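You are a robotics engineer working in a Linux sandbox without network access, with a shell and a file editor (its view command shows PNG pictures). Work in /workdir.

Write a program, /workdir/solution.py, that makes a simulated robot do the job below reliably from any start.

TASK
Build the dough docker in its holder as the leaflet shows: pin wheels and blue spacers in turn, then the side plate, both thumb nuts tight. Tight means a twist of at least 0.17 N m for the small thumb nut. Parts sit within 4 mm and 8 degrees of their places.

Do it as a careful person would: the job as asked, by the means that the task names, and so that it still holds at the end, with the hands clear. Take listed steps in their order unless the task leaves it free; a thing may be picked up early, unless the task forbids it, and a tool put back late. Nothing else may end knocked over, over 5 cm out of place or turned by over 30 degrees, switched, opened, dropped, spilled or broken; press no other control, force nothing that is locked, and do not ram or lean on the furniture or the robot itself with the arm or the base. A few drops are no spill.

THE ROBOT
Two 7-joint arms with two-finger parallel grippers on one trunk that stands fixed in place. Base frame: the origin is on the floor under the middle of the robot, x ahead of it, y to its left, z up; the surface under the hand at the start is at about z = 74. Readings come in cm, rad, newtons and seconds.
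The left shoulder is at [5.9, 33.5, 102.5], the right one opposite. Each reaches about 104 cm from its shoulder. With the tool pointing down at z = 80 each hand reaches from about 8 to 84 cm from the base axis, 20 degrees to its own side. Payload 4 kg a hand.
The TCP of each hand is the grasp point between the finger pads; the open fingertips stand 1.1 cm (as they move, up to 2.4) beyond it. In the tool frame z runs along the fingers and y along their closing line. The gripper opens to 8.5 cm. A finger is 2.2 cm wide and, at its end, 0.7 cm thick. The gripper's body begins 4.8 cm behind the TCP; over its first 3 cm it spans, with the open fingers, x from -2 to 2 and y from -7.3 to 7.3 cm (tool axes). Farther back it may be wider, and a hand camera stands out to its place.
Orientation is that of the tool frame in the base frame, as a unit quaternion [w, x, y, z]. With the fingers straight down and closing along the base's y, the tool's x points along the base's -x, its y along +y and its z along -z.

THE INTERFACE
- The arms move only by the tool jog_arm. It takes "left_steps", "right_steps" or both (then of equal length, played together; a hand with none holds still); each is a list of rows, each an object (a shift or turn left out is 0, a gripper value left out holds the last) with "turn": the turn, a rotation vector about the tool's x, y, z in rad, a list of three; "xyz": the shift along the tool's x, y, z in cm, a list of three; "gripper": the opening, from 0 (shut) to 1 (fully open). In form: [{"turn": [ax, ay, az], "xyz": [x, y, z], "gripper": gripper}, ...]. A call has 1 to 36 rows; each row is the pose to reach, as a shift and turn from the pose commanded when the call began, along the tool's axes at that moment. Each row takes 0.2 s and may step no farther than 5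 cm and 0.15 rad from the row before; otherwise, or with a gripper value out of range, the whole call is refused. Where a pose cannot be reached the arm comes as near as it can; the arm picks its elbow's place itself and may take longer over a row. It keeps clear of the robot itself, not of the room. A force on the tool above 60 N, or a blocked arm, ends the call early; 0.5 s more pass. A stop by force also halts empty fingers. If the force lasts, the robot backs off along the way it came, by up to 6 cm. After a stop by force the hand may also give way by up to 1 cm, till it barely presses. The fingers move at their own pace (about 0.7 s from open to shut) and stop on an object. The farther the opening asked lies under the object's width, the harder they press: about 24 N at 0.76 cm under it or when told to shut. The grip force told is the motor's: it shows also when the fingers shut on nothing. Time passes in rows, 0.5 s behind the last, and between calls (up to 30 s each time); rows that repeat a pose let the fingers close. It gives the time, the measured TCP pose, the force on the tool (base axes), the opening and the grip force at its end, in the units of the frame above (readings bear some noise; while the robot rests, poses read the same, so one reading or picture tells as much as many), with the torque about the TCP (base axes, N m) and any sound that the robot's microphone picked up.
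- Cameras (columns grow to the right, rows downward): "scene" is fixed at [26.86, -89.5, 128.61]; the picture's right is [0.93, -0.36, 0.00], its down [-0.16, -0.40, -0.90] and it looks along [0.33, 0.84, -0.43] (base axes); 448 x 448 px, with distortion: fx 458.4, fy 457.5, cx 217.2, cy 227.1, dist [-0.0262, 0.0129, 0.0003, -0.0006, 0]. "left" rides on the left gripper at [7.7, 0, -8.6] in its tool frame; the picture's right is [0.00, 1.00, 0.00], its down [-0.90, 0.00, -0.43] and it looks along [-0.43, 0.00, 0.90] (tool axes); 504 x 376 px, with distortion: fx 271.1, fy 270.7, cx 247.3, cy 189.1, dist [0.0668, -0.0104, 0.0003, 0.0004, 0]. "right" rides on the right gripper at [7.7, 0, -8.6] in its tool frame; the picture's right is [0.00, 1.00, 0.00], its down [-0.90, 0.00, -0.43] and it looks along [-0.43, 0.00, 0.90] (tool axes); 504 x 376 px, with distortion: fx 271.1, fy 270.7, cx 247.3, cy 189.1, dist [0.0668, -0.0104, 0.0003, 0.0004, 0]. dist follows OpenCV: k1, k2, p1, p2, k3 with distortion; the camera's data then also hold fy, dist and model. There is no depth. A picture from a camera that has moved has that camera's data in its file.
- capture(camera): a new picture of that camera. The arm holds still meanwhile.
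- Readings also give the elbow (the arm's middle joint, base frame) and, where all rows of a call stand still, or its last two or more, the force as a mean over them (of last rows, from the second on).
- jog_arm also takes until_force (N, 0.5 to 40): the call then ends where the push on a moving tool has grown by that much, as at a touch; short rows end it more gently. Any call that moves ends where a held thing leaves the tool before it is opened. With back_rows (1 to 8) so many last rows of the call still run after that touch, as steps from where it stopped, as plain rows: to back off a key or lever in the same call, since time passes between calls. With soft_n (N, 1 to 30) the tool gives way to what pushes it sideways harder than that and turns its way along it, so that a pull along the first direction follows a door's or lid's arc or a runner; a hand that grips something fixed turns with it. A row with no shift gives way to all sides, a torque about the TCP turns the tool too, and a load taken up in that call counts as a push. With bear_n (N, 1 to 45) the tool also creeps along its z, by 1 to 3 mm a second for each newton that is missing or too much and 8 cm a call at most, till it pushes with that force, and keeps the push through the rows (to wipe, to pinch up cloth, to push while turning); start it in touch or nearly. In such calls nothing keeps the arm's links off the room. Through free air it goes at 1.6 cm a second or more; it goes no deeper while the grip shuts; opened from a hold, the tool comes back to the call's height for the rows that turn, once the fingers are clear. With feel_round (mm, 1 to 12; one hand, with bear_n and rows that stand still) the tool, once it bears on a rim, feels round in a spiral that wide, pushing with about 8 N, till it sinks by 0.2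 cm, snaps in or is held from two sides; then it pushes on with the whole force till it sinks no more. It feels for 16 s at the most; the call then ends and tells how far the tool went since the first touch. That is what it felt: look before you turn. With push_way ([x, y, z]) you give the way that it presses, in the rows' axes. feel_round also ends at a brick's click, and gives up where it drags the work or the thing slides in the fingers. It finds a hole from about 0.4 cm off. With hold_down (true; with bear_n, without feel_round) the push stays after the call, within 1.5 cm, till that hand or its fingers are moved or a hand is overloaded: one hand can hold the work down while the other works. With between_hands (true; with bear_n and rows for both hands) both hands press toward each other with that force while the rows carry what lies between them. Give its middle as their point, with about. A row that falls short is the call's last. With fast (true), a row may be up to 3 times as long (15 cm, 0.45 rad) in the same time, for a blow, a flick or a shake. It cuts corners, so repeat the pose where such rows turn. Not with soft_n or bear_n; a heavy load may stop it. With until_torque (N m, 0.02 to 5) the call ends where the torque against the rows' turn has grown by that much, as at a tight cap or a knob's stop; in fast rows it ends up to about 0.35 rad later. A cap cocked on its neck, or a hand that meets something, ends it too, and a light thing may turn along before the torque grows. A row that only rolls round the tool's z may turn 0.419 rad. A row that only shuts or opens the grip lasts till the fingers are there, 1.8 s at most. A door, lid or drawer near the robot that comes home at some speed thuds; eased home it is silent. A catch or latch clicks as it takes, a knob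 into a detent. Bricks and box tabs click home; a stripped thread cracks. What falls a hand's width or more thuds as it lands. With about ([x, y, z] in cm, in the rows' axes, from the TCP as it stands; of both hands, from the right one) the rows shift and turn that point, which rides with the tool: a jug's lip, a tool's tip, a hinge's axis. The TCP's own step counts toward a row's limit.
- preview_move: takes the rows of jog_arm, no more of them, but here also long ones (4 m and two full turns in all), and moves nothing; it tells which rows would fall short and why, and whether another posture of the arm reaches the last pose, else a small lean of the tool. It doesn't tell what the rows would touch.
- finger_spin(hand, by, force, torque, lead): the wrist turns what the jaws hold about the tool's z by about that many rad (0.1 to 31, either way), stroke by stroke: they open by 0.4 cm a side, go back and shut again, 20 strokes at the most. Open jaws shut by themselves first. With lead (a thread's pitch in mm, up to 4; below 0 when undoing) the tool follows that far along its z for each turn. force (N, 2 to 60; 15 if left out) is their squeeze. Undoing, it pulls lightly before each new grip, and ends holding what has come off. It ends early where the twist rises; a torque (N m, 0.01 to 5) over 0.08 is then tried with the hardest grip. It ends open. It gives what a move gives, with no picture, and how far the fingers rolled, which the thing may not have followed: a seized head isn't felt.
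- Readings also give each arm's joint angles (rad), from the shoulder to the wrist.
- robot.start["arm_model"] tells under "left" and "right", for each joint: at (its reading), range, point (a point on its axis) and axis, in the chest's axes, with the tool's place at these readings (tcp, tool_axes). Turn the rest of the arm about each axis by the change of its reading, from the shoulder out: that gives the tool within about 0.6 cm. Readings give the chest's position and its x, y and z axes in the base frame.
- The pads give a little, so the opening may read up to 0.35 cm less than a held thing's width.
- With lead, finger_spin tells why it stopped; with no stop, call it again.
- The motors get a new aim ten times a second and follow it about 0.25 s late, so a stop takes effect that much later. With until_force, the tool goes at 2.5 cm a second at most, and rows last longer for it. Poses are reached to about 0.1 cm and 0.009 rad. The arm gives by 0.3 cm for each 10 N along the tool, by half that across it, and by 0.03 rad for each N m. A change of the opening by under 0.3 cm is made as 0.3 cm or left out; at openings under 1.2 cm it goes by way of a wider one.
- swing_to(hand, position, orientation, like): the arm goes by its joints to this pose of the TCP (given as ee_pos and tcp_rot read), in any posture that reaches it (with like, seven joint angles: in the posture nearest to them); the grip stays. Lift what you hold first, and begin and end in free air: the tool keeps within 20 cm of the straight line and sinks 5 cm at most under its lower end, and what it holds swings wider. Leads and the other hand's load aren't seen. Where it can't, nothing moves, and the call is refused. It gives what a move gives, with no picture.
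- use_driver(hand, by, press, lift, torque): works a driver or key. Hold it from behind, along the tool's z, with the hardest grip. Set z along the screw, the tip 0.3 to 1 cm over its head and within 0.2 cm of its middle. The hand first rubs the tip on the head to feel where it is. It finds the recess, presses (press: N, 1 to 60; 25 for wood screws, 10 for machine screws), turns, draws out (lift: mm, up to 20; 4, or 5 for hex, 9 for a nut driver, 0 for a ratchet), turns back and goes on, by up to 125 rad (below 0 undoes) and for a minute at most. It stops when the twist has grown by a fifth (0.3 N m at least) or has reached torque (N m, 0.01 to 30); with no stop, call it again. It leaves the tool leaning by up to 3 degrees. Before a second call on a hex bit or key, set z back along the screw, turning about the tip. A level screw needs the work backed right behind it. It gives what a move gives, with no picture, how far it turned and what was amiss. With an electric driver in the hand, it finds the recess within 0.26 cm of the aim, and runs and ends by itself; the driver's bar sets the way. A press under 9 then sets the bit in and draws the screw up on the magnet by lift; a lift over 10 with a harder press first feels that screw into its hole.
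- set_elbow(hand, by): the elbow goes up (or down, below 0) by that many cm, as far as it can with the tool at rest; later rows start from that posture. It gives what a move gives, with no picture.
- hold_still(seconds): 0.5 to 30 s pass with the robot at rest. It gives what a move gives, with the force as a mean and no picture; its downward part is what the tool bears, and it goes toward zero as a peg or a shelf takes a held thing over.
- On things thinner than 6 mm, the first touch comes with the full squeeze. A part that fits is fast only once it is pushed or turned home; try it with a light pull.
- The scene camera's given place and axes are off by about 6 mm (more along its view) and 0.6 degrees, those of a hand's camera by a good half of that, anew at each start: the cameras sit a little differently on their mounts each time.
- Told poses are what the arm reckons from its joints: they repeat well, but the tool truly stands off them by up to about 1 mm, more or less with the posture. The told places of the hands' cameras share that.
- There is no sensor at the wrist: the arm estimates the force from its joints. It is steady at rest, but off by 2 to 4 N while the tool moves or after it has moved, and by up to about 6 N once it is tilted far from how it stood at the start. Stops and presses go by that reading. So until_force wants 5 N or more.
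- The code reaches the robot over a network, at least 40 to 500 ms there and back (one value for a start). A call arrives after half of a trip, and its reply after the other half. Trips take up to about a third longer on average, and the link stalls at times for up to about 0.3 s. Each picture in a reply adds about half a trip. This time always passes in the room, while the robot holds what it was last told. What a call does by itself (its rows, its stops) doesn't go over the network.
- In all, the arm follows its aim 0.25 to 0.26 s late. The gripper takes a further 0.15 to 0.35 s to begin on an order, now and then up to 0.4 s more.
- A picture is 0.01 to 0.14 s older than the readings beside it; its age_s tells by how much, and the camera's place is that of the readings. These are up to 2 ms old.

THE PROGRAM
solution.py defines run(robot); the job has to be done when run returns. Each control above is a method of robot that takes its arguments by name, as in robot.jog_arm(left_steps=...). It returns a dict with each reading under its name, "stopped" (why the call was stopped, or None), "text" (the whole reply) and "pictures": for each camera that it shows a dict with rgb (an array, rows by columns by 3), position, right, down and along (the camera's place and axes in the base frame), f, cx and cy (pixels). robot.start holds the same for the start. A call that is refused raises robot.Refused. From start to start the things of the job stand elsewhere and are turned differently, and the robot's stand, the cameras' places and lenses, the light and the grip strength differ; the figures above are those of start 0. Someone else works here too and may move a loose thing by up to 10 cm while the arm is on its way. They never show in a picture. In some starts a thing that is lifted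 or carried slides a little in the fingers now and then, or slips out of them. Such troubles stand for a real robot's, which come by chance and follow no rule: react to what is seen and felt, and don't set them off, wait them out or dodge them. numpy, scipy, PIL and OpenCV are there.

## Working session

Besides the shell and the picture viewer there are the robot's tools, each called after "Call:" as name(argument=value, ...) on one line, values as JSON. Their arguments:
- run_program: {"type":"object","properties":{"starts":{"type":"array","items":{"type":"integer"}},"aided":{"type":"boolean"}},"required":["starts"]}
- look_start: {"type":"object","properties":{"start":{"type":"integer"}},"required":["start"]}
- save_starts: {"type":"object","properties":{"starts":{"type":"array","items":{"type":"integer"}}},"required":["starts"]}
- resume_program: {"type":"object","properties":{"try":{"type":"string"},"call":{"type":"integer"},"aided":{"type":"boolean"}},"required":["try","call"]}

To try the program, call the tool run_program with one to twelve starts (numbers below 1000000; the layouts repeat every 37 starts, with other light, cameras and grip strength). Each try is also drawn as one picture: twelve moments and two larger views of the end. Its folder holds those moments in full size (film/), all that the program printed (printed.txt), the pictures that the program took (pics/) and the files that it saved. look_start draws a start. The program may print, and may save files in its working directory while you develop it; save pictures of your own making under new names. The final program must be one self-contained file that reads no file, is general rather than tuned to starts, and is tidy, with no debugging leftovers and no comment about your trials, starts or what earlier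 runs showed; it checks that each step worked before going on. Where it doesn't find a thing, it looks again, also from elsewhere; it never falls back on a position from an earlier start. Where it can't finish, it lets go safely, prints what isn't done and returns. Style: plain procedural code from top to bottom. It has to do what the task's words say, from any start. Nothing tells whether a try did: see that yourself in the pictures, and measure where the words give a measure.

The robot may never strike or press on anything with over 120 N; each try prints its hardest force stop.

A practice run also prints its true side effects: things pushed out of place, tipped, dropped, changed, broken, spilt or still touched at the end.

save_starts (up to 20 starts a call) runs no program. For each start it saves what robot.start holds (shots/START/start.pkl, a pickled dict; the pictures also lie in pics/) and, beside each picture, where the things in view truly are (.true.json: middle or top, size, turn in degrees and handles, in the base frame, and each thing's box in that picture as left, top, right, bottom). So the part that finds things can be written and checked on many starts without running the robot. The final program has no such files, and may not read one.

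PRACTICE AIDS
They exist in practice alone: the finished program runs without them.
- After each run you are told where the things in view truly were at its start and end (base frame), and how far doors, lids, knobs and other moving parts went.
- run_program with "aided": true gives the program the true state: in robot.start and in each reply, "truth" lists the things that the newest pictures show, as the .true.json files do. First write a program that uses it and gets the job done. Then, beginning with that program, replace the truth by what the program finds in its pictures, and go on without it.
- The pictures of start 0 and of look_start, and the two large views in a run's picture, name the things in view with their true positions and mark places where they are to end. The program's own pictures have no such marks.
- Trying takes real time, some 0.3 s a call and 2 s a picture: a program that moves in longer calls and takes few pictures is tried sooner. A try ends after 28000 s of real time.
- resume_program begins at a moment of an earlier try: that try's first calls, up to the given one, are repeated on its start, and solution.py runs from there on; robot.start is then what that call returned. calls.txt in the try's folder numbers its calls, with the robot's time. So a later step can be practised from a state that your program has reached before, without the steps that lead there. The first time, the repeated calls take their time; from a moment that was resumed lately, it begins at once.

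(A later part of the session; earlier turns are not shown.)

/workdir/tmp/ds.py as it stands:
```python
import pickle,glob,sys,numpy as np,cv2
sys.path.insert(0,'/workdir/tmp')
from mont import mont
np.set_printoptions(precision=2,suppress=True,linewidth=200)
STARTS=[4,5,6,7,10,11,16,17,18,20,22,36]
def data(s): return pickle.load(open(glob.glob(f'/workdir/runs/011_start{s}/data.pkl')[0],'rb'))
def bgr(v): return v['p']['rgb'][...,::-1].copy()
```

```bash
cd /workdir; cat src/b_models.py src/c_vision.py
```

```text
# ---------------------------------------------------------------- what the things look like

def solid(bottom, top, place=np.eye(4), rounded=False, spacing=0.5):
    """A convex body between two outlines: its planes, and samples of its edges with the faces that meet there."""
    bottom, top = apply(place, bottom), apply(place, top)
    sides = unit(np.cross(np.roll(bottom, -1, 0) - bottom, top - bottom))
    cap = place[:3, 2]
    normals, anchors = np.vstack([sides, -cap, cap]), np.vstack([bottom, bottom[0], top[0]])
    edges = []
    for k in range(len(bottom)):
        for a, b, other, sharp in ((bottom[k], bottom[(k + 1) % len(bottom)], -cap, True),
                                   (top[k], top[(k + 1) % len(top)], cap, True),
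                                   (bottom[k], top[k], sides[k - 1], not rounded)):
            count = int(np.ceil(np.linalg.norm(b - a) / spacing))
            edges += [np.r_[a + (b - a) * (i + 0.5) / count, (b - a) / count, sides[k], other, sharp]
                      for i in range(count)]
    return np.c_[normals, (normals * anchors).sum(1)], np.array(edges)


def cylinder(radius, low, high, place=np.eye(4), count=24, tip=None, spacing=0.5):
    corner = 2 / (1 + np.cos(np.pi / count))
    return solid(ring(radius * corner, low, count), ring((tip or radius) * corner, high, count), place, True, spacing)


def block(low, high, spacing=0.5, place=np.eye(4)):
    outline = np.array([low[:2], [high[0], low[1]], high[:2], [low[0], high[1]]], float)
    return solid(np.c_[outline, [low[2]] * 4], np.c_[outline, [high[2]] * 4], place, spacing=spacing)


def rims(radius, heights, y=0.0):
    """A hole or a step, as edges that show while the face that they lie in does."""
    points = ring(radius, 0, 16)
    along = np.cross(UP, points) * 2 * np.pi / 16
    return np.vstack([np.c_[points + [0, y, z], along, np.tile(np.sign(z) * UP, (16, 2)), np.ones(16)] for z in heights])


def stacked(planes):
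    most = max(map(len, planes))
    return np.array([np.vstack([p, np.tile(p[0], (most - len(p), 1))]) for p in planes])


def shape(solids, holes=(), tint=None, middle=(0, 0, 0), rests=(np.eye(4),), **more):
    """tint: the mix of red, green and blue in which the thing stands out from what is behind it."""
    return SimpleNamespace(planes=stacked([planes for planes, _ in solids]), tint=tint, middle=middle, rests=rests,
                           edges=np.vstack([edges for _, edges in solids] + list(holes)), **more)


def border(half_x, half_y):
    """Points round a rectangle."""
    return np.vstack([grid([-half_x, half_x], np.arange(-half_y, half_y, 0.2), [0]),
                      grid(np.arange(-half_x, half_x, 0.2), [-half_y, half_y], [0])])


def lying(height, tip=0.0, yaws=(0.0,)):
    """Poses of a part on a level support, tipped over by an angle."""
    return [pose(height * UP, rot(yaw * UP) @ rot([0, tip, 0])) for yaw in yaws]


PINS = [pose([0, 0, 0], rot(k * np.pi / 6 * UP) @ rot([0, np.pi / 2, 0])) for k in range(12)]
ON_POST = pose([0, POST, 0])
EIGHTHS = np.arange(8) * np.pi / 4
LEAFLET_SLOPE = pose([0, 0, TABLE], rot([0, 0.5, 0]))

# inside, outside, turns: how to spot it from above. rests: how it can lie. filling: middles of balls that fill it.
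KINDS = {
    'wheel': shape([cylinder(1.65, -0.42, 0.42), cylinder(0.85, -0.55, 0.55)]
                   + [cylinder(0.28, 1.6, 2.7, pin, 8, 0.135, 0.4) for pin in PINS],
                   [rims(0.52, (-0.55, 0.55))], tint=np.array([0.6, 0.6, 0.6]),
                   inside=ring(1.2, 0), outside=ring(3.3, 0, 64), turns=[0], rests=lying(0.55, 0, [0, 0.17, 0.35]),
                   height=1.1, width=5.23, filling=np.vstack([ring(2.2, 0, 18), ring(1.0, 0, 6)])),
    'spacer': shape([cylinder(0.97, -0.45, 0.45)], [rims(0.54, (-0.45, 0.45))], tint=np.array([-1.0, 0.0, 1.0]),
                    inside=ring(0.7, 0), outside=ring(1.9, 0), turns=[0],
                    rests=lying(0.45) + lying(1.0, np.pi / 2, EIGHTHS[:4]),
                    height=0.9, width=2.0, filling=ring(0.6, 0, 8)),
    'plate': shape([block([-1.27, -3.89, -0.3], [1.27, 3.89, 0.3])],
                   [rims(0.36, (-0.3, 0.3), y) for y in (-POST / 2, POST / 2)],
                   inside=np.vstack([border(1.3, 3.9), ring(0.4, 0, 16) + [0, POST / 2, 0], ring(0.4, 0, 16) - [0, POST / 2, 0]]),
                   outside=np.vstack([border(2.3, 4.9), grid([-0.3, 0.3], np.arange(-1.5, 1.5, 0.1), [0])]),
                   turns=np.arange(24) * np.pi / 24, rests=lying(0.3),
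                   height=0.6, width=2.6, filling=grid([-1, 0, 1], np.linspace(-3.6, 3.6, 13), [0])),
    'nut': shape([cylinder(1.2, -0.2, 0.75), cylinder(0.7, -0.75, -0.2)], [rims(0.33, (-0.75, 0.75))],
                 tint=np.array([1.0, 0.0, -1.0]), inside=ring(0.7, 0), outside=ring(2.2, 0), turns=[0],
                 rests=lying(0.75) + lying(0.75, np.pi) + lying(1.0, 0.55, EIGHTHS[::2])
                 + [rest for tip in (1.05, 1.57, 2.1) for rest in lying(1.2, tip, EIGHTHS)],
                 height=1.5, width=2.4, filling=ring(0.55, 0.1, 8)),
    'holder': shape([block([-6.5, -6.15, TABLE], [6.5, 18.25, HOLDER], 1.5)], tint=np.array([-0.6, -0.6, -0.6]),
                    inside=border(5.7, 11.4), outside=border(7.5, 13.2), turns=np.arange(36) * np.pi / 36,
                    rests=[pose([0, -6, 0]), pose([0, 6, 0], rot(np.pi * UP))], middle=(0, 6, HOLDER)),
    'board': shape([block([-9.5, -14.5, TABLE], [9.5, 14.5, BOARD], 1.5)], tint=np.array([0.2, -1.6, 0.8]),
                   inside=border(8.5, 13.5), outside=border(10.5, 15.5), turns=np.arange(36) * np.pi / 36,
                   middle=(0, 0, BOARD)),
    'rods': shape([cylinder(0.45, 76.8, ROD_END, count=16), cylinder(0.6, 76.8, ROD_END, ON_POST, 16)]
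                  + [cylinder(0.3, ROD_END, STUD_END, place, 16, spacing=0.25) for place in (np.eye(4), ON_POST)],
                  middle=(0, POST / 2, ROD_END)),
    'frame': shape([block([-1.9, 5.5, 81], [1.9, 18.6, 85]), block([-2.2, -2.2, HOLDER], [2.2, 7.2, STUD_END])]),
    'leaflet': shape([block([-0.3, -21, 0], [0, 21, 30.5], 2, LEAFLET_SLOPE)], tint=np.array([1.0, -2.0, 1.0]), middle=(0, 0, TABLE),
                     inside=grid([1, 2], np.arange(-20.5, 20.6, 0.25), [0]),
                     outside=np.vstack([grid([-1.5, -3], np.arange(-20.5, 20.6, 0.25), [0]),
                                        grid([0.5, 1], np.r_[-27:-23:0.1, 23:27:0.1], [0])]),
                     turns=np.arange(-20, 21) * np.pi / 72),
}


# ---------------------------------------------------------------- seeing

def as_view(job, hand, picture):
    left, _, right = np.linalg.svd(np.array([picture['right'], picture['down'], picture['along']], float).T)
    camera = pose(picture['position'] - job.camera_offset[hand], left @ right)
    rgb = cv2.GaussianBlur(picture['rgb'].astype(np.float32), (0, 0), 0.7)
    return SimpleNamespace(hand=hand, camera=camera, tool=camera @ inverse(MOUNT), width=opening(job, hand), rgb=rgb,
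                           slopes=[cv2.Sobel(rgb, -1, *way, scale=1 / 8) for way in ((1, 0), (0, 1))],
                           focus=np.array([picture['f'], picture['fy']]), middle=np.array([picture['cx'], picture['cy']]),
                           dist=picture['dist'])


def look(job, hand):
    return as_view(job, hand, job.robot.capture(camera=hand)['pictures'][hand])


def eye(job, view):
    """The camera's pose, corrected by what is known of its seat on the hand."""
    return view.camera @ job.seat[view.hand]


def project(job, view, points):
    """Pixels of points. What lies behind the camera or far to its side lands well outside the picture."""
    camera = eye(job, view)
    local = (points - camera[:3, 3]) @ camera[:3, :3]
    flat = np.clip(local[..., :2] / np.maximum(local[..., 2:], 1e-3), -1.6, 1.6)
    x, y, square = flat[..., 0], flat[..., 1], (flat ** 2).sum(-1)
    k1, k2, p1, p2, k3 = view.dist
    bent = flat * (1 + square * (k1 + square * (k2 + square * k3)))[..., None]
    bent += np.stack([2 * p1 * x * y + p2 * (square + 2 * x * x), p1 * (square + 2 * y * y) + 2 * p2 * x * y], -1)
    return bent * view.focus + view.middle


def in_picture(view, pixels):
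    return ((pixels > 2) & (pixels < np.array(view.rgb.shape[1::-1]) - 3)).all(-1)


def pick_out(image, pixels):
    return cv2.remap(image, pixels.astype(np.float32), None, cv2.INTER_LINEAR, borderMode=cv2.BORDER_REPLICATE)


def crossing(planes, points, camera):
    """Whether the lines of sight to points pass through any of the bodies before them, and anywhere."""
    toward = unit(camera - points)
    depth = planes[..., 3] - 0.015 - np.einsum('kfi,si->skf', planes[..., :3], points, optimize=True)
    rate = np.einsum('kfi,si->skf', planes[..., :3], toward, optimize=True) + 1e-9
    enter, leave = np.where(rate < 0, depth / rate, -1e9).max(2), np.where(rate > 0, depth / rate, 1e9).min(2)
    ahead = (leave > np.maximum(enter, 0)) & (enter < np.linalg.norm(camera - points, axis=1)[:, None])
    return ahead.any(1), (leave > enter).any(1)


def behind_fingers(job, view, points):
    boxes = hand_boxes(view.width)[:5] + [[-0.1, -0.03, 0], [0.1, 0.1, 0.1]]
    boxes = np.vstack([boxes, np.sort(boxes * [1, -1, 1], axis=1)])
    back = inverse(view.tool)
    camera = apply(back, eye(job, view)[:3, 3])
    rays = (apply(back, points) - camera + 1e-9).astype(np.float32)
    hidden = np.zeros(len(points), bool)
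    for low, high in (boxes - camera).astype(np.float32):
        a, b = low / rays, high / rays
        hidden |= np.maximum(np.minimum(a, b).max(1), 0) < np.minimum(np.maximum(a, b).min(1), 1)
    return hidden


def in_sight(job, view, points, others):
    seen = in_picture(view, project(job, view, points))
    seen[seen] = ~behind_fingers(job, view, points[seen])
    for other in others:
        back = inverse(other.pose)
        seen[seen] = ~crossing(KINDS[other.kind].planes, apply(back, points[seen]), apply(back, eye(job, view)[:3, 3]))[0]
    return seen


def outline(job, view, thing, others):
    """The thing's edges that the view shows: points and lengths in its own axes, the way out, and if they are its contour."""
    model, camera = KINDS[thing.kind], eye(job, view)[:3, 3]
    own = apply(inverse(thing.pose), camera)
    points, along, first, second, sharp = np.split(model.edges, [3, 6, 9, 12], axis=1)
    facing = np.c_[((own - points) * first).sum(1) > 0, ((own - points) * second).sum(1) > 0].sum(1)
    shown = (facing == 1) | ((facing == 2) & (sharp[:, 0] > 0))
    points, along, first, second = points[shown], along[shown], first[shown], second[shown]
    out = unit(np.cross(along, own - points))
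    out *= np.where((out * (first + second)).sum(1) < 0, -1, 1)[:, None]
    hidden, inner = crossing(model.planes, points + 0.03 * out, own)
    hidden |= ~in_sight(job, view, apply(thing.pose, points), others)
    return points[~hidden], along[~hidden], out[~hidden], ~inner[~hidden]


def match(job, view, thing, edges, blur):
    """Seeks each of the edges in the picture, about blur pixels far.

    Gives the points, how their pixels move across the edge as they move, the gap to the edge found,
    how well it fits (0 to 1), and the lengths in pixels.
    """
    points, along, out, contour = edges
    points, axes, camera = apply(thing.pose, points), thing.pose[:3, :3], eye(job, view)[:3, 3]
    pixels = project(job, view, points)
    moves = (project(job, view, points[:, None] + 0.01 * np.eye(3)) - pixels[:, None]) / 0.01
    tangents = np.einsum('si,sij->sj', along @ axes.T, moves)
    normals = unit(tangents[:, ::-1] * [1, -1])
    normals *= np.where(np.einsum('si,sij,sj->s', out @ axes.T, moves, normals) < 0, -1, 1)[:, None]
    steps = np.arange(-np.ceil(4 * blur) - 1, np.ceil(4 * blur) + 2) / 2
    probes = pixels[:, None] + steps[:, None] * normals[:, None]
    du, dv = (pick_out(slope, probes) for slope in view.slopes)
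    nu, nv = normals.T[:, :, None, None]
    across, lengthwise = du * nu + dv * nv, du * nv - dv * nu
    strength = np.linalg.norm(across, axis=2)
    upright = strength ** 2 / (strength ** 2 + 4 * (lengthwise ** 2).sum(2) + 1e-3)
    tint = KINDS[thing.kind].tint
    if tint is not None:
        strength = np.where(contour[:, None], np.maximum(-1.5 * across @ tint, 0.15 * strength), strength)
    before, peak, after = strength[:, :-2], strength[:, 1:-1], strength[:, 2:]
    gaps = steps[1:-1] + 0.25 * (before - after) / np.minimum(before - 2 * peak + after, -1e-6)
    fits = (peak >= before) * (peak > after) * upright[:, 1:-1] * peak ** 2 / (peak ** 2 + 6.0 ** 2)
    fits = fits * np.exp(-0.5 * np.minimum(gaps / blur, 10) ** 2)
    best = np.arange(len(points)), fits.argmax(1)
    return (points, np.einsum('sij,sj->si', moves, normals), np.clip(gaps[best], -2 * blur, 2 * blur), fits[best],
            np.linalg.norm(tangents, axis=1))


def middle_of(thing):
    return apply(thing.pose, KINDS[thing.kind].middle)


def nudged(matrix, change, middle):
    return shifted(turned(matrix, change[3:], middle), change[:3])


def adjust(job, things, views, slack, blurs=(3, 2, 2, 1.3, 1.3, 0.9, 0.9), others=(), seat=None):
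    """Moves the things till their edges lie on those in the views, and tells how well each then fits.

    slack: six columns of likely shifts and turns. seat: a hand whose camera's seat is adjusted along with them.
    """
    size = 6 * len(things) + 6
    state, starts, old_seat = np.zeros(size), [thing.pose for thing in things], job.seat.get(seat)
    for number, blur in enumerate(blurs):
        matrix, pull, scores = np.eye(size), -state.copy(), np.zeros((len(things), 2))
        if number % 2 == 0:
            outlines = [(k, view, outline(job, view, thing, others)) for k, thing in enumerate(things) for view in views]
        for k, view, edges in outlines:
            if len(edges[0]) < 5:
                continue
            points, rates, gaps, fits, lengths = match(job, view, things[k], edges, blur)
            camera, rows = eye(job, view), np.zeros((len(points), size))
            rows[:, 6 * k:6 * k + 6] = np.c_[rates, np.cross(points - middle_of(things[k]), rates)] @ slack
            if view.hand == seat:
                rows[:, -6:] = -np.c_[rates @ camera[:3, :3], np.cross(points - camera[:3, 3], rates) @ camera[:3, :3]] * SEAT_SLACK
            weights = fits * np.minimum(lengths, 6) / (8 * blur ** 2)
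            matrix += rows.T @ (rows * weights[:, None])
            pull += rows.T @ (gaps * weights)
            scores[k] += fits @ lengths, lengths.sum()
        state += np.linalg.solve(matrix, pull)
        for k, thing in enumerate(things):
            thing.pose = starts[k]
            thing.pose = nudged(starts[k], slack @ state[6 * k:6 * k + 6], middle_of(thing))
        if seat:
            job.seat[seat] = old_seat @ nudged(np.eye(4), SEAT_SLACK * state[-6:], np.zeros(3))
    for thing, (found, length) in zip(things, scores):
        thing.score, thing.length = found / (length + 15), length
```

```bash
cd /workdir; cat src/d_find.py; cat tmp/lib.py; cat tmp/t13.py; cat tmp/mock.py
```

```text
# ---------------------------------------------------------------- finding things

LEVEL = np.diag([0.6, 0.6, 0.02, 0, 0, 0.15])          # slack of a thing that lies level at a known height
SHIFTING = np.diag([0.8, 0.8, 0.6, 0, 0, 0])
LEANING = np.diag([0.3, 0.3, 0.3, 0.3, 0.3, 0.3])
CELL = 1 / 3
FIELD = grid(np.arange(28, 104, CELL), np.arange(-78, 62, CELL), [HOLDER]).reshape(-1, round(140 / CELL), 3)


def table_map(job, view, others):
    """The picture spread out over the table, as logarithms. What is out of sight gets the prevailing colour."""
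    seen = in_sight(job, view, FIELD, others)
    colours = np.log(pick_out(view.rgb, project(job, view, FIELD)) + 12)
    colours[~seen] = np.median(colours[seen], axis=0)
    return colours, seen


def spots(job, kind, views, count, others=()):
    """The likeliest places of things of a kind, each with the camera's place from which it looked best."""
    model = KINDS[kind]
    reach = int(np.linalg.norm(model.outside, axis=1).max() / CELL) + 2
    best, turns, sources = np.zeros((3,) + FIELD.shape[:2])
    for number, view in enumerate(views):
        colours, seen = table_map(job, view, others)
        steepness = np.sqrt(unit(eye(job, view)[:3, 3] - FIELD)[..., 2])
        if model.tint is None:
            signal = np.linalg.norm(np.concatenate(np.gradient(colours, axis=(0, 1)), -1), axis=-1)
            signal = signal / (signal + 0.1) * ndimage.binary_erosion(seen)
        else:
            signal = colours @ model.tint
        for turn in model.turns:
            kernel = np.zeros((2 * reach + 1, 2 * reach + 1), np.float32)
            for points, sign in ((model.inside, 1), (model.outside, -1)):
                cells = np.round(points @ rot(turn * UP).T / CELL).astype(int) + reach
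                np.add.at(kernel, (cells[:, 0], cells[:, 1]), sign / len(points))
            likeness = cv2.filter2D(signal.astype(np.float32), -1, kernel) * steepness
            better = likeness > best
            best[better], turns[better], sources[better] = likeness[better], turn, number
    peaks = np.argwhere((best == ndimage.maximum_filter(best, max(reach, 9))) & (best > 0))
    peaks = sorted(map(tuple, peaks), key=lambda cell: -best[cell])[:count]
    return [(pose(FIELD[cell], rot(turns[cell] * UP)), eye(job, views[int(sources[cell])])[:3, 3]) for cell in peaks]


def thing_at(kind, place):
    return SimpleNamespace(kind=kind, pose=place, score=0.0, length=0.0, failures=0)


def the_best(things, least, count, apart):
    """The things that fit best, no two of them in one place."""
    kept = []
    for thing in sorted(things, key=lambda thing: -thing.score):
        if thing.score >= least and all(np.linalg.norm(middle_of(thing) - middle_of(other)) > apart for other in kept):
            kept.append(thing)
    return kept[:count]


def find_fixtures(job, kind, views, count):
    """Boards, the leaflet, or the holder. Which way round the holder stands shows by the frame's rods."""
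    found = []
    for place, _ in spots(job, kind, views, count + 5):
        for rest in KINDS[kind].rests:
            found.append(thing_at(kind, shifted(place, -HOLDER * UP) @ rest))
            adjust(job, found[-1:], views, np.diag([3, 3, 0, 0, 0, 0.1]), (12, 12, 8, 8, 5, 5, 3, 3, 2, 2))
            if kind == 'holder':
                rods = thing_at('rods', found[-1].pose)
                adjust(job, [rods], views, LEVEL / 4)
                found[-1].score = (found[-1].score + rods.score) / 2
    return the_best(found, 0.3, count, 10)


def screens(job):
    """The tall things, behind which no loose part is looked for."""
    return [thing_at('frame', job.frame), job.leaflet]


def identify(job, kind, place, camera, views):
    """Tries a part in all ways that it can lie, on all supports, along the line of sight through a place."""
    spot, others, tried = place[:3, 3], screens(job), []
    views = sorted((view for view in views if in_sight(job, view, spot[None], others)[0]),
                   key=lambda view: np.linalg.norm(view.camera[:3, 3] - spot))[:3]
    for rest in KINDS[kind].rests:
        level = abs(rest[2, 2]) > 0.99
        for support in (TABLE, BOARD, HOLDER) if level else (TABLE + 0.5,):
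            middle = camera + (spot - camera) * (support + rest[2, 3] - camera[2]) / (spot[2] - camera[2])
            tried.append(thing_at(kind, pose(middle, place[:3, :3] @ rest[:3, :3])))
            adjust(job, tried[-1:], views, LEVEL if level else SHIFTING, (6, 4, 3, 2), others)
            adjust(job, tried[-1:], views, LEVEL if level else LEANING, (2, 2, 1.3, 1.3, 1), others)
    part = max(tried, key=lambda part: part.score)
    leaning = thing_at(kind, part.pose)
    adjust(job, [leaning], views, LEANING, (2, 2, 2, 1.3, 1.3, 1, 1), others)
    return part if abs(part.pose[2, 2]) > 0.9999 and leaning.score < 1.15 * part.score else leaning


def find_parts(job, kind, views, count):
    found = [identify(job, kind, place, camera, views) for place, camera in spots(job, kind, views, count + 3, screens(job))]
    return the_best(found, 0.27, count, 1.5)
import sys,glob,time; sys.path.insert(0,'/workdir/tmp')
from ds import *
for f in sorted(glob.glob('/workdir/src/[a-z]_*.py')): exec(compile(open(f).read(),f,'exec'))
NAMES={'pin wheel':'wheel','spacer ring':'spacer','side plate':'plate','small thumb nut':'nut'}
def newjob():
    return SimpleNamespace(reply=None,seat={h:np.eye(4) for h in SHOULDER},camera_offset={h:np.zeros(3) for h in SHOULDER},frame=None,leaflet=None,loose=[],built=[],aim={})
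def mkview(job,d):
    job.reply=d['r']; v=as_view(job,d['h'],d['p']); v.raw=d['p']['rgb']; return v
def load(s):
    D=data(s); job=newjob()
    for h in SHOULDER:
        o=[]
        for d in D['views']:
            if d['h']==h: v=mkview(job,d); o.append(v.tool[:3,3]-d['r'][h+'_ee_pos'])
        job.camera_offset[h]=np.median(o,0)
    return job,[mkview(job,d) for d in D['views']],D['things']
def truth_parts(T):
    out=[]
    for t in T:
        if t['name'] in NAMES:
            k=NAMES[t['name']]; c=np.array(t['centre'],float)
            if not t['tilt']: c[2]={'wheel':76.35,'spacer':76.25,'plate':76.1,'nut':c[2]+.05}[k]
            out.append(SimpleNamespace(kind=k,pose=pose(c,rot(np.radians(t['yaw']-(90 if k=='plate' else 0))*UP)),tilt=t['tilt']))
    return out
def truth_frame(T):
    t=[t for t in T if t['name']=='docker frame'][0]
    return pose([t['centre'][0],t['centre'][1]-8.3,0])
def overlay(job,view,things,size=400,others=(),margin=10,box=None):
    P=[];
    for t in things:
        e=outline(job,view,t,others)
        if len(e[0]): P.append(np.c_[project(job,view,apply(t.pose,e[0])),e[3]])
    if not P: return np.zeros((size,size,3),np.uint8)
    P=np.vstack(P); c=(P[:,:2].min(0)+P[:,:2].max(0))/2; r=(P[:,:2].max(0)-P[:,:2].min(0)).max()/2+margin
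    k=size/(2*r); M=np.array([[k,0,-(c[0]-r)*k],[0,k,-(c[1]-r)*k]])
    im=cv2.warpAffine(np.ascontiguousarray(view.raw[...,::-1]),M,(size,size),flags=cv2.INTER_CUBIC)
    for u,v,o in P: cv2.circle(im,(int(round((u-c[0]+r)*k*16)),int(round((v-c[1]+r)*k*16))),20,(0,0,255) if o else (255,0,255),-1,cv2.LINE_AA,4)
    return im
from lib import *
np.set_printoptions(precision=2,suppress=True,linewidth=220)
for s in [int(a) for a in sys.argv[1:]]:
    job,V,T=load(s); P=truth_parts(T); F=truth_frame(T); t0=time.time()
    ref=pickle.load(open(f'seat{s}.pkl','rb'))
    for h,kind,idx,close in (('right','spacer',[0,1,2,3],[4,6]),('left','wheel',[15,16,17],[18,20])):
        W=[V[i] for i in idx]
        parts=[thing_at(kind,shifted(p,KINDS[kind].height/2*UP)) for p,_ in spots(job,kind,W,6)]
        adjust(job,parts,W+[V[i] for i in close],LEVEL*1.5,(10,8,8,6,6,4,4,3,2,2,1.3,1.3,.9,.9),seat=h)
        d=inverse(ref[h])@job.seat[h]
        if 0: print(s,h,np.array([p.score for p in parts]),d[:3,3],np.degrees(Rotation.from_matrix(d[:3,:3]).as_rotvec()))
    W=[V[i] for i in (0,1,2,3,4,6,15,16,17,18,20)]
    H=find_fixtures(job,'holder',W,1)[0]; job.leaflet=find_fixtures(job,'leaflet',W+[V[13],V[22]],1)[0]; B=find_fixtures(job,'board',W,2)
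    job.frame=H.pose
    tb=np.array([t['centre'][:2] for t in T if t['name']=='parts board'])
    print(s,'holder',H.pose[:2,3]-F[:2,3],round(H.score,2),'leaflet',round(job.leaflet.score,2),'boards',[(np.linalg.norm(tb-b.pose[:2,3],axis=1).min().round(2).item(),b.score.round(2).item()) for b in B],round(time.time()-t0))
    for kind,n in (('spacer',9),('plate',4),('nut',5)):
        tp=[p for p in P if p.kind==kind]
        F_=the_best([identify(job,kind,p,c,W) for p,c in spots(job,kind,W,n,screens(job))],0.05,n,1.5)
        out=[]
        for f in F_:
            d=[np.linalg.norm(p.pose[:3,3]-f.pose[:3,3]) for p in tp]; j=int(np.argmin(d))
            out.append('%.2f'%f.score+('(e%.2f t%d/%d)'%(d[j],np.degrees(np.arccos(np.clip(f.pose[2,2],-1,1))),tp[j].tilt) if d[j]<2 else 'X'+(str(f.pose[:3,3].round().astype(int))+'L%d'%f.length if f.score>.3 else '')))
        print('  ',kind,' '.join(out),round(time.time()-t0))
import numpy as np, pickle, sys
from scipy.spatial.transform import Rotation as Rot
L=pickle.load(open('/workdir/tmp/layouts.pkl','rb'))
class Refused(Exception): pass
class Mock:
    Refused=Refused
    def __init__(s,n):
        s.start=pickle.load(open(f'/workdir/shots/{n}/start.pkl','rb')); s.start['truth']=L[n]; s.T={}; s.w={'left':8.52,'right':8.52}; s.t=0; s.n=n
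        for h in s.w:
            q=s.start[h+'_tcp_rot']; T=np.eye(4); T[:3,:3]=Rot.from_quat([q[1],q[2],q[3],q[0]]).as_matrix(); T[:3,3]=s.start[h+'_ee_pos']; s.T[h]=T
    def reply(s):
        r={'time':round(s.t,1),'stopped':None,'text':''}
        for h in s.w:
            q=Rot.from_matrix(s.T[h][:3,:3]).as_quat(); r[h+'_tcp_rot']=[q[3],*q[:3]]; r[h+'_ee_pos']=list(s.T[h][:3,3]); r[h+'_width']=s.w[h]; r[h+'_joint angles']=[0]*7
        return r
    def swing_to(s,hand,position,orientation,like=None):
        q=orientation; T=np.eye(4); T[:3,:3]=Rot.from_quat([q[1],q[2],q[3],q[0]]).as_matrix(); T[:3,3]=position; s.T[hand]=T; s.t+=8; return s.reply()
    def jog_arm(s,**k):
        for h in s.w:
            rows=k.get(h+'_steps')
            if not rows: continue
            assert 1<=len(rows)<=36
            P=np.eye(4)
            for r in rows:
                Q=np.eye(4); Q[:3,:3]=Rot.from_rotvec(r.get('turn',[0,0,0])).as_matrix(); Q[:3,3]=r.get('xyz',[0,0,0])
                v=Rot.from_matrix(P[:3,:3].T@Q[:3,:3]).as_rotvec()
                assert np.linalg.norm(Q[:3,3]-P[:3,3])<=5 and (np.linalg.norm(v)<=0.15 or (np.linalg.norm(v[:2])<1e-6 and abs(v[2])<.419)),v
                P=Q
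                if 'gripper' in r: assert 0<=r['gripper']<=1; s.w[h]=r['gripper']*8.52
            s.T[h]=s.T[h]@P; s.t+=.2*len(rows)+.8
        return s.reply()
    def capture(s,camera): return {'pictures':{camera:None},'truth':L[s.n]}
```

```bash
cd /workdir; cat solution.py | sed -n '290,420p'; cat tmp/ds.py tmp/mont.py; cat tmp/t14.py; ls runs/011_start4 runs/007_start0 runs/009_start0; ls shots | head -50
```

```text
KINDS={}
def run(robot):
    t0=time.time()
    job=SimpleNamespace(robot=robot,reply=robot.start,aim={},frame=None,leaflet=np.zeros((0,4)),loose=[],built=[])
    T={}; D=[]
    def note(r):
        for t in r.get('truth') or []:
            key=[k for k in T if k[0]==t['name'] and np.linalg.norm(np.array(k[1])-t['centre'])<0.5]
            T[key[0] if key else (t['name'],tuple(t['centre']))]=t
    note(robot.start)
    def shot(h,tag):
        r=robot.capture(camera=h); note(r)
        rep={k:v for k,v in job.reply.items() if k not in('pictures','text','truth')}
        D.append({'p':r['pictures'][h],'h':h,'tag':tag,'aim':job.aim[h],'r':rep,'truth':r.get('truth')})
        print(tag,h,job.reply['time'],round(time.time()-t0),job.aim[h][:3,3].round(1),((measured(job,h)-job.aim[h])[:3,3]*10).round(1),np.round(job.reply[h+'_joint angles'],2),job.reply['stopped'] or '')
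    def look(h,tag,target,dist,turn,tilt):
        v=viewpoint(job,h,np.array(target,float),dist,turn,tilt)
        if v is None: print('no view',tag); return
        if not travel(job,h,v): print('FAILED travel')
        shot(h,tag)
    get=lambda n:[np.array(t['centre']) for t in T.values() if t['name']==n]
    job.leaflet=balls(grid([75],[0],[80]),1)
    for h in ('left','right'): untwist(job,h,rest_pose(h))
    for h,spots in (('right',((42,-48),(60,-50),(58,-18),(42,-15))),):
        for x,y in spots:
            g=raised(h,pose([x,y,108],attitude(0,0.52*compass(0))),108); move(job,h,g); shot(h,'survey')
    F=get('docker frame')[0]; A=np.array([F[0],F[1]-8.3,0]); job.frame=pose(A)
    job.leaflet=balls(np.array([[A[0]+18+(z-74)*.25,A[1]+y,z] for y in range(-24,22,2) for z in range(74,102,2)]),1)
    h='right'
    for turn,tilt in ((-1.2,0),(0,.6),(1.2,0)): look(h,'spacers',np.mean(get('spacer ring'),0),20,turn,tilt)
    look(h,'plate',get('side plate')[0],20,0,0.2)
    for n in get('small thumb nut'):
        for turn,tilt in ((0.0,0),(0.6,.8)): look(h,'nut',n,19,turn,tilt)
    for turn,tilt in ((-1.2,0),(0,.9),(1.2,0)): look(h,'frame',A+[0,2.6,87],19,turn,tilt)
    travel(job,h,rest_pose(h))
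    h='left'
    for x,y in ((42,32),(58,32),(52,5)):
        g=raised(h,pose([x,y,108],attitude(0,0.52*compass(0))),108); move(job,h,g); shot(h,'survey')
    for turn,tilt in ((-1.2,0),(0,.6),(1.2,0)): look(h,'wheels',np.mean(get('pin wheel'),0),24,turn,tilt)
    for turn,tilt in ((-1.2,0),(0,.9),(1.2,0)): look(h,'frame',A+[0,2.6,87],19,turn,tilt)
    travel(job,h,rest_pose(h))
    pickle.dump({'views':D,'things':list(T.values())},open('data.pkl','wb'))
import pickle,glob,sys,numpy as np,cv2
sys.path.insert(0,'/workdir/tmp')
from mont import mont
np.set_printoptions(precision=2,suppress=True,linewidth=200)
STARTS=[4,5,6,7,10,11,16,17,18,20,22,36]
def data(s): return pickle.load(open(glob.glob(f'/workdir/runs/011_start{s}/data.pkl')[0],'rb'))
def bgr(v): return v['p']['rgb'][...,::-1].copy()
import sys, cv2, numpy as np
def mont(files, out, cols=4, scale=1.0, labels=None):
    ims=[cv2.imread(f) if isinstance(f,str) else f for f in files]
    h=max(i.shape[0] for i in ims); w=max(i.shape[1] for i in ims)
    rows=(len(ims)+cols-1)//cols
    M=np.zeros((rows*h,cols*w,3),np.uint8)
    for k,i in enumerate(ims):
        i=i.copy()
        if labels: cv2.putText(i,str(labels[k]),(4,18),cv2.FONT_HERSHEY_SIMPLEX,0.6,(0,0,255),2)
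        M[(k//cols)*h:(k//cols)*h+i.shape[0],(k%cols)*w:(k%cols)*w+i.shape[1]]=i
    if scale!=1: M=cv2.resize(M,None,fx=scale,fy=scale,interpolation=cv2.INTER_CUBIC if scale>1 else cv2.INTER_AREA)
    cv2.imwrite(out,M)
from lib import *
np.set_printoptions(precision=2,suppress=True,linewidth=220)
ims=[]
for s in (11,16,17,18,20,22,36):
    job,V,T=load(s); P=truth_parts(T); job.seat=pickle.load(open(f'seat{s}.pkl','rb'))
    nuts=[p for p in P if p.kind=='nut']; j=[k for k,p in enumerate(nuts) if p.tilt][0]; p=nuts[j]
    job.frame=truth_frame(T); job.leaflet=thing_at('leaflet',pose([110,0,0]))
    W=[V[8+2*j],V[9+2*j]]
    f=identify(job,'nut',pose(p.pose[:3,3]),W[0].camera[:3,3],W)
    ax=f.pose[:3,2]
    print(s,p.tilt,f.pose[:3,3]-p.pose[:3,3],'tilt',np.degrees(np.arccos(ax[2])).round(),np.degrees(heading(ax)).round(),round(f.score,2))
    ims+=[overlay(job,v,[f],280,margin=8) for v in W]
mont(ims,'a.png',6)
runs/007_start0:
calls.txt
film
film.png
pics
printed.txt
snap001_pre.pkl
snap002_grip.pkl
snap003_lift.pkl
snap004_over.pkl
snap005_down.pkl
snap006_pre.pkl
snap007_grip.pkl
snap008_lift.pkl
snap009_over.pkl
snap010_down.pkl
snap011_over.pkl
snap012_down.pkl
snap013_over.pkl
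snap014_down.pkl
snap015_over.pkl
snap016_down.pkl
snap017_over.pkl
snap018_down.pkl
snap019_over.pkl
snap020_down.pkl
snap021_over.pkl
snap022_down.pkl
snap023_over.pkl
snap024_down.pkl
snap025_over.pkl
snap026_down.pkl
snap027_over.pkl
snap028_down.pkl
snap029_over.pkl
snap030_down.pkl
solution.py

runs/009_start0:
calls.txt
film
film.png
pics
printed.txt
snap001_nut.pkl
snap002_nut.pkl
snap003_nut.pkl
snap004_nut.pkl
snap005_nut.pkl
snap006_nut.pkl
solution.py

runs/011_start4:
calls.txt
data.pkl
film
film.png
pics
printed.txt
solution.py
0
1
10
11
12
13
14
15
16
17
18
19
2
20
21
22
23
24
25
26
27
28
29
3
30
31
32
33
34
35
36
4
5
6
7
8
9
```

View /workdir/start0/pics/000_scene.png

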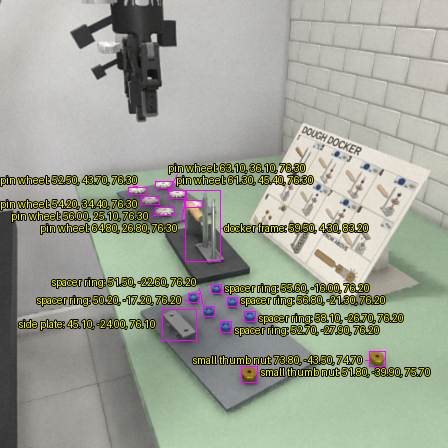

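```bash
cd /workdir; cat runs/007_start0/solution.py | tail -90; echo -------; tail -70 runs/009_start0/solution.py; echo ------; tail -45 runs/010_start0/solution.py
```

```text
import numpy as np, cv2, pickle
from scipy.spatial.transform import Rotation as Rot
np.set_printoptions(precision=2,suppress=True,linewidth=200)
FRONT=np.diag([1.,-1,-1]); Z=np.array([0,0,1.])
S={}; C={}
def rot(v): return Rot.from_rotvec(v).as_matrix()
def orient(a):
    "a = yaw, lean x, lean y"
    return rot([a[2],-a[1],0])@rot([0,0,a[0]])@FRONT
def att(yaw,tilt=0,head=None):
    head=yaw if head is None else head
    return np.array([yaw,tilt*np.cos(head),tilt*np.sin(head)])
def pose(h):
    r=S['r']; q=r[h+'_tcp_rot']
    return np.array(r[h+'_ee_pos'],float), Rot.from_quat([q[1],q[2],q[3],q[0]]).as_matrix()
def tipz(w): return np.sqrt(5.75**2-(w/2-.57)**2)-3.3
def show(h,tag=''):
    r=S['r']; p,R=pose(h)
    print(tag,r['time'],p,'e',(p-C[h][0])*10,'F',r[h+'_contact_force'],'M',r[h+'_moment'],'w',r[h+'_width'],r[h+'_finger_force'],np.array(r[h+'_joint angles']),r['stopped'] or '',[(k,v) for k,v in r.items() if not k.startswith(('left','right','chest','text','time','truth','pictures','stopped'))] or '')
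def sync(h):
    p,R=pose(h); z=R[:,2]; t=np.arccos(np.clip(-z[2],-1,1)); hd=np.arctan2(z[1],z[0])
    a=att(0,t,hd); M=orient(a).T@R; y=-np.arctan2(M[1,0],M[0,0]); a[0]=y+2*np.pi*round((C[h][1][0]-y)/2/np.pi)
    C[h]=(p,a)
def go(robot,h,p,a=None,step=4,hold=1,grip=None,**kw):
    p0,a0=C[h]; p=np.array(p,float); a=a0 if a is None else np.array(a,float)
    n=max(1,int(np.ceil(max(np.linalg.norm(p-p0)/step,np.linalg.norm(a-a0)/.125))))
    if n>34:
        go(robot,h,(p+p0)/2,(a+a0)/2,step,0,grip,**kw); return go(robot,h,p,a,step,hold,grip,**kw)
    R0=orient(a0)
    rows=[{'xyz':list(R0.T@(p-p0)*k/n),'turn':list(Rot.from_matrix(R0.T@orient(a0+(a-a0)*k/n)).as_rotvec())} for k in range(1,n+1)]
    if grip is not None:
        for r in rows: r['gripper']=grip
    S['r']=r=robot.jog_arm(**{h+'_steps':rows+[rows[-1]]*hold},**kw)
    C[h]=(p,a); show(h)
    if r['stopped'] or 'bear_n' in kw or 'soft_n' in kw: sync(h)
    return r
def grip(robot,h,w):
    S['r']=robot.jog_arm(**{h+'_steps':[{'gripper':w/8.52}]}); show(h,'grip'); return S['r']
def home(robot,h,p):
    s=1 if h=='left' else -1
    R=orient(att(0)); q=Rot.from_matrix(R).as_quat()
    S['r']=robot.swing_to(hand=h,position=list(p),orientation=[q[3],q[0],q[1],q[2]],like=[0,.4,0,1.4,0,1.3,0])
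    C[h]=(np.array(p,float),att(0)); show(h,'home')
N=[0]
def shot(robot,h,tag=''):
    last=dict(S['r'])
    r=robot.capture(camera=h)
    N[0]+=1
    last.pop('pictures',None)
    pickle.dump({'r':last,'p':r['pictures'][h],'h':h,'truth':r.get('truth')},open(f'snap{N[0]:03d}_{tag}.pkl','wb'))
    return r['pictures'][h]
def truth(robot,names,A):
    r=robot.capture(camera='scene')
    for t in r['truth']:
        if t['name'] in names and np.hypot(*(t['centre']-A)[:2])<9: print('   T',t['name'],t['centre'],t['yaw'],t['tilt'],t['foot_top_z'])
def extra(r):
    print('   ',[l for l in r['text'].split('\n') if not l.startswith(('left_','right_','chest','time'))])
def run(robot):
    S['r']=robot.start
    A=np.array([59.5,-4.0,0])
    home(robot,'right',[48,-30,104]); home(robot,'left',[48,30,104])
    Ws=[(56.0,25.1,-65),(54.2,34.4,-72),(52.5,43.7,-79),(61.3,45.4,-58),(63.1,36.1,-51),(64.8,26.8,-44)]
    Ss=[(55.55,-16.0),(56.8,-21.35),(58.07,-26.7),(50.18,-17.27),(51.46,-22.62),(52.72,-27.98)]
    for k in range(6):
      for h in ('left','right'):
        print('-----',k,h)
        if h=='left':
            W=np.array([*Ws[k][:2],76.35]); a=att(np.radians(Ws[k][2]+15+30)); w=5.3; d=0.9; a2=att(-np.pi/2); op=6.6
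        else:
            W=np.array([*Ss[k],76.25]); a=att(np.radians(13)); w=2; d=0.7; a2=att(np.pi/2); op=3.3
        off=-Z*(tipz(w)-d)
        go(robot,h,W-off+12*Z,a,grip=op/8.52)
        go(robot,h,W-off+3*Z)
        go(robot,h,W-off,step=1.5)
        if k==0: shot(robot,h,'pre')
        grip(robot,h,w-1.0)
        if k==0: shot(robot,h,'grip')
        go(robot,h,W-off+3*Z,step=1.5)
        if k==0: shot(robot,h,'lift')
        go(robot,h,W-off+19*Z)
        go(robot,h,A+94.5*Z-off,a2)
        go(robot,h,A+91.7*Z-off,step=1.5)
        shot(robot,h,'over')
        r=go(robot,h,A+max(85.7,77.4+2*k+(h=='right'))*Z-off,step=0.4,until_force=8)
        shot(robot,h,'down')
        r=grip(robot,h,op); extra(r)
        truth(robot,['pin wheel','spacer ring','docker frame'],A)
        go(robot,h,A+97*Z)
        go(robot,h,[52,28 if h=='left' else -28,98],att(0))
-------
    a=np.r_[a0[0]+a1,Q[:2,:2]@a0[1:]]
    return rows,(p,a)
def stroke(robot,h,c,ang,per,dz=0,hold=0,**kw):
    rows,end=rows_about(h,c,ang,int(np.ceil(abs(ang)/per)),dz)
    t=time.time()
    S['r']=r=robot.jog_arm(**{h+'_steps':rows+[rows[-1]]*hold},**kw)
    C[h]=end; show(h,'stroke %.1f'%(time.time()-t))
    if r['stopped']: sync(h)
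    return r
def run(robot):
    S['r']=robot.start
    h='right'
    C[h]=(np.array([52,-28,98.]),att(0))
    A=np.array([59.5,-4.02,0]); B=np.array([59.5,1.18,0])
    W=np.array([45.1,-24.0,76.1]); a=att(np.radians(103)); w=2.6
    off=-Z*(tipz(w)-0.45)
    go(robot,h,W-off+6*Z,a,grip=4/8.52)
    go(robot,h,W-off,step=1.5)
    grip(robot,h,w-1)
    go(robot,h,W-off+19*Z)
    M=(A+B)/2
    go(robot,h,M+94.5*Z-off,att(np.pi/2))
    for d in (0.3,0.22,0.15,0.08,0):
        print('plate offset',d)
        go(robot,h,M+91.5*Z-off+[d,0,0],step=1.5)
        r=go(robot,h,M+89.0*Z-off+[d,0,0],step=0.3,until_force=6)
        truth(robot,['side plate','docker frame'],A)
        if pose(h)[0][2]+off[2]<89.6: break
    r=grip(robot,h,4)
    go(robot,h,M+96*Z)
    for W,T,tilt in ((np.array([51.8,-39.9,76.0]),A,0),(np.array([73.8,-43.5,75.0]),B,0.4)):
        w=2.5; az=0.52
        def offs(head): return orient(att(head,tilt))@np.array([0.0,0,tipz(w)-0.6])
        off=offs(0)
        go(robot,h,W*[1,1,0]+94*Z,att(0,tilt),grip=4/8.52)
        go(robot,h,W-off+3*Z)
        go(robot,h,W-off,step=1.5)
        grip(robot,h,w-1); shot(robot,h,'nut')
        go(robot,h,W-off+3*Z,step=1.5)
        go(robot,h,W*[1,1,0]+95*Z)
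        half=2.5 if tilt==0 else 1.0
        off=offs(az+half)
        go(robot,h,T+94.5*Z-off,att(az+half,tilt)); shot(robot,h,'nut')
        for d in ((0.25,0.18,0.1,0) if tilt==0 else (0,)):
            print('nut offset',d)
            go(robot,h,T+92.3*Z-off+[d,0,0],step=1.5)
            r=go(robot,h,T+90.3*Z-off+[d,0,0],step=0.2,until_force=6)
            truth(robot,['small thumb nut','docker frame'],A)
            if pose(h)[0][2]+off[2]<91.4: break
        z=pose(h)[0][2]+off[2]
        go(robot,h,T+z*Z-off)
        for k in range(25):
            r=stroke(robot,h,T,-2*half,0.41 if tilt==0 else 0.14,dz=-0.1*half/np.pi,until_torque=0.25)
            if k<2 or r['stopped']: truth(robot,['small thumb nut','docker frame'],A)
            if r['stopped']:
                if k*2*half>28: break
            grip(robot,h,3.3)
            stroke(robot,h,T,az+half-C[h][1][0],0.41 if tilt==0 else 0.14)
            grip(robot,h,1.5)
        for k in range(6):
            S['r']=r=robot.hold_still(seconds=1); show(h,'hold')
            grip(robot,h,3.3)
            S['r']=r=robot.hold_still(seconds=1); show(h,'hold open')
            grip(robot,h,0)
            stroke(robot,h,T,-0.06,0.02,hold=1)
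            truth(robot,['small thumb nut'],A)
        grip(robot,h,3.3)
        shot(robot,h,'nut')
        go(robot,h,T+96*Z)
    go(robot,h,[52,-28,98],att(0))
------
N=[0]
def shot(robot,h,tag=''):
    last=dict(S['r'])
    r=robot.capture(camera=h)
    N[0]+=1
    last.pop('pictures',None)
    pickle.dump({'r':last,'p':r['pictures'][h],'h':h,'truth':r.get('truth')},open(f'snap{N[0]:03d}_{tag}.pkl','wb'))
    return r['pictures'][h]
def truth(robot,names,A):
    r=robot.capture(camera='scene')
    for t in r['truth']:
        if t['name'] in names and np.hypot(*(t['centre']-A)[:2])<9: print('   T',t['name'],t['centre'],t['yaw'],t['tilt'],t['foot_top_z'])
def extra(r):
    print('   ',[l for l in r['text'].split('\n') if not l.startswith(('left_','right_','chest','time'))])
import time
def rows_about(h,c,a1,n,dz=0,**extra):
    "turn from the commanded attitude by a1 rad about the vertical through c"
    p0,a0=C[h]; R0=orient(a0); rows=[]
    for k in range(1,n+1):
        Q=rot([0,0,a1*k/n]); p=c+Q@(p0-c)+Z*dz*k/n
        rows.append({'xyz':list(R0.T@(p-p0)),'turn':list(R0.T@Z*a1*k/n),**extra})
    a=np.r_[a0[0]+a1,Q[:2,:2]@a0[1:]]
    return rows,(p,a)
def stroke(robot,h,c,ang,per,dz=0,hold=0,**kw):
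    rows,end=rows_about(h,c,ang,int(np.ceil(abs(ang)/per)),dz)
    t=time.time()
    S['r']=r=robot.jog_arm(**{h+'_steps':rows+[rows[-1]]*hold},**kw)
    C[h]=end; show(h,'stroke %.1f'%(time.time()-t))
    if r['stopped']: sync(h)
    return r
def run(robot):
    S['r']=robot.start
    h='right'
    A=np.array([59.55,-4.04,0]); B=np.array([59.5,1.18,0])
    C[h]=(np.array([52,-28,98.]),att(2.0)); sync(h); print(C[h])
    for k in range(22):
        grip(robot,h,0)
        m0=S['r'][h+'_moment'][2]
        r=stroke(robot,h,C[h][0],-0.1,0.05,hold=0); m1=r[h+'_moment'][2]
        S['r']=r=robot.hold_still(seconds=.5); m2=r[h+'_moment'][2]
        r=grip(robot,h,3.3); m3=r[h+'_moment'][2]
        print('TWIST',k,m0,m1,m2,m3,round(m1-m3,2),round(m2-m3,2))
        truth(robot,['small thumb nut'],A)
        if m1-m3>0.55: break
    go(robot,h,C[h][0]+[0,0,4])
```

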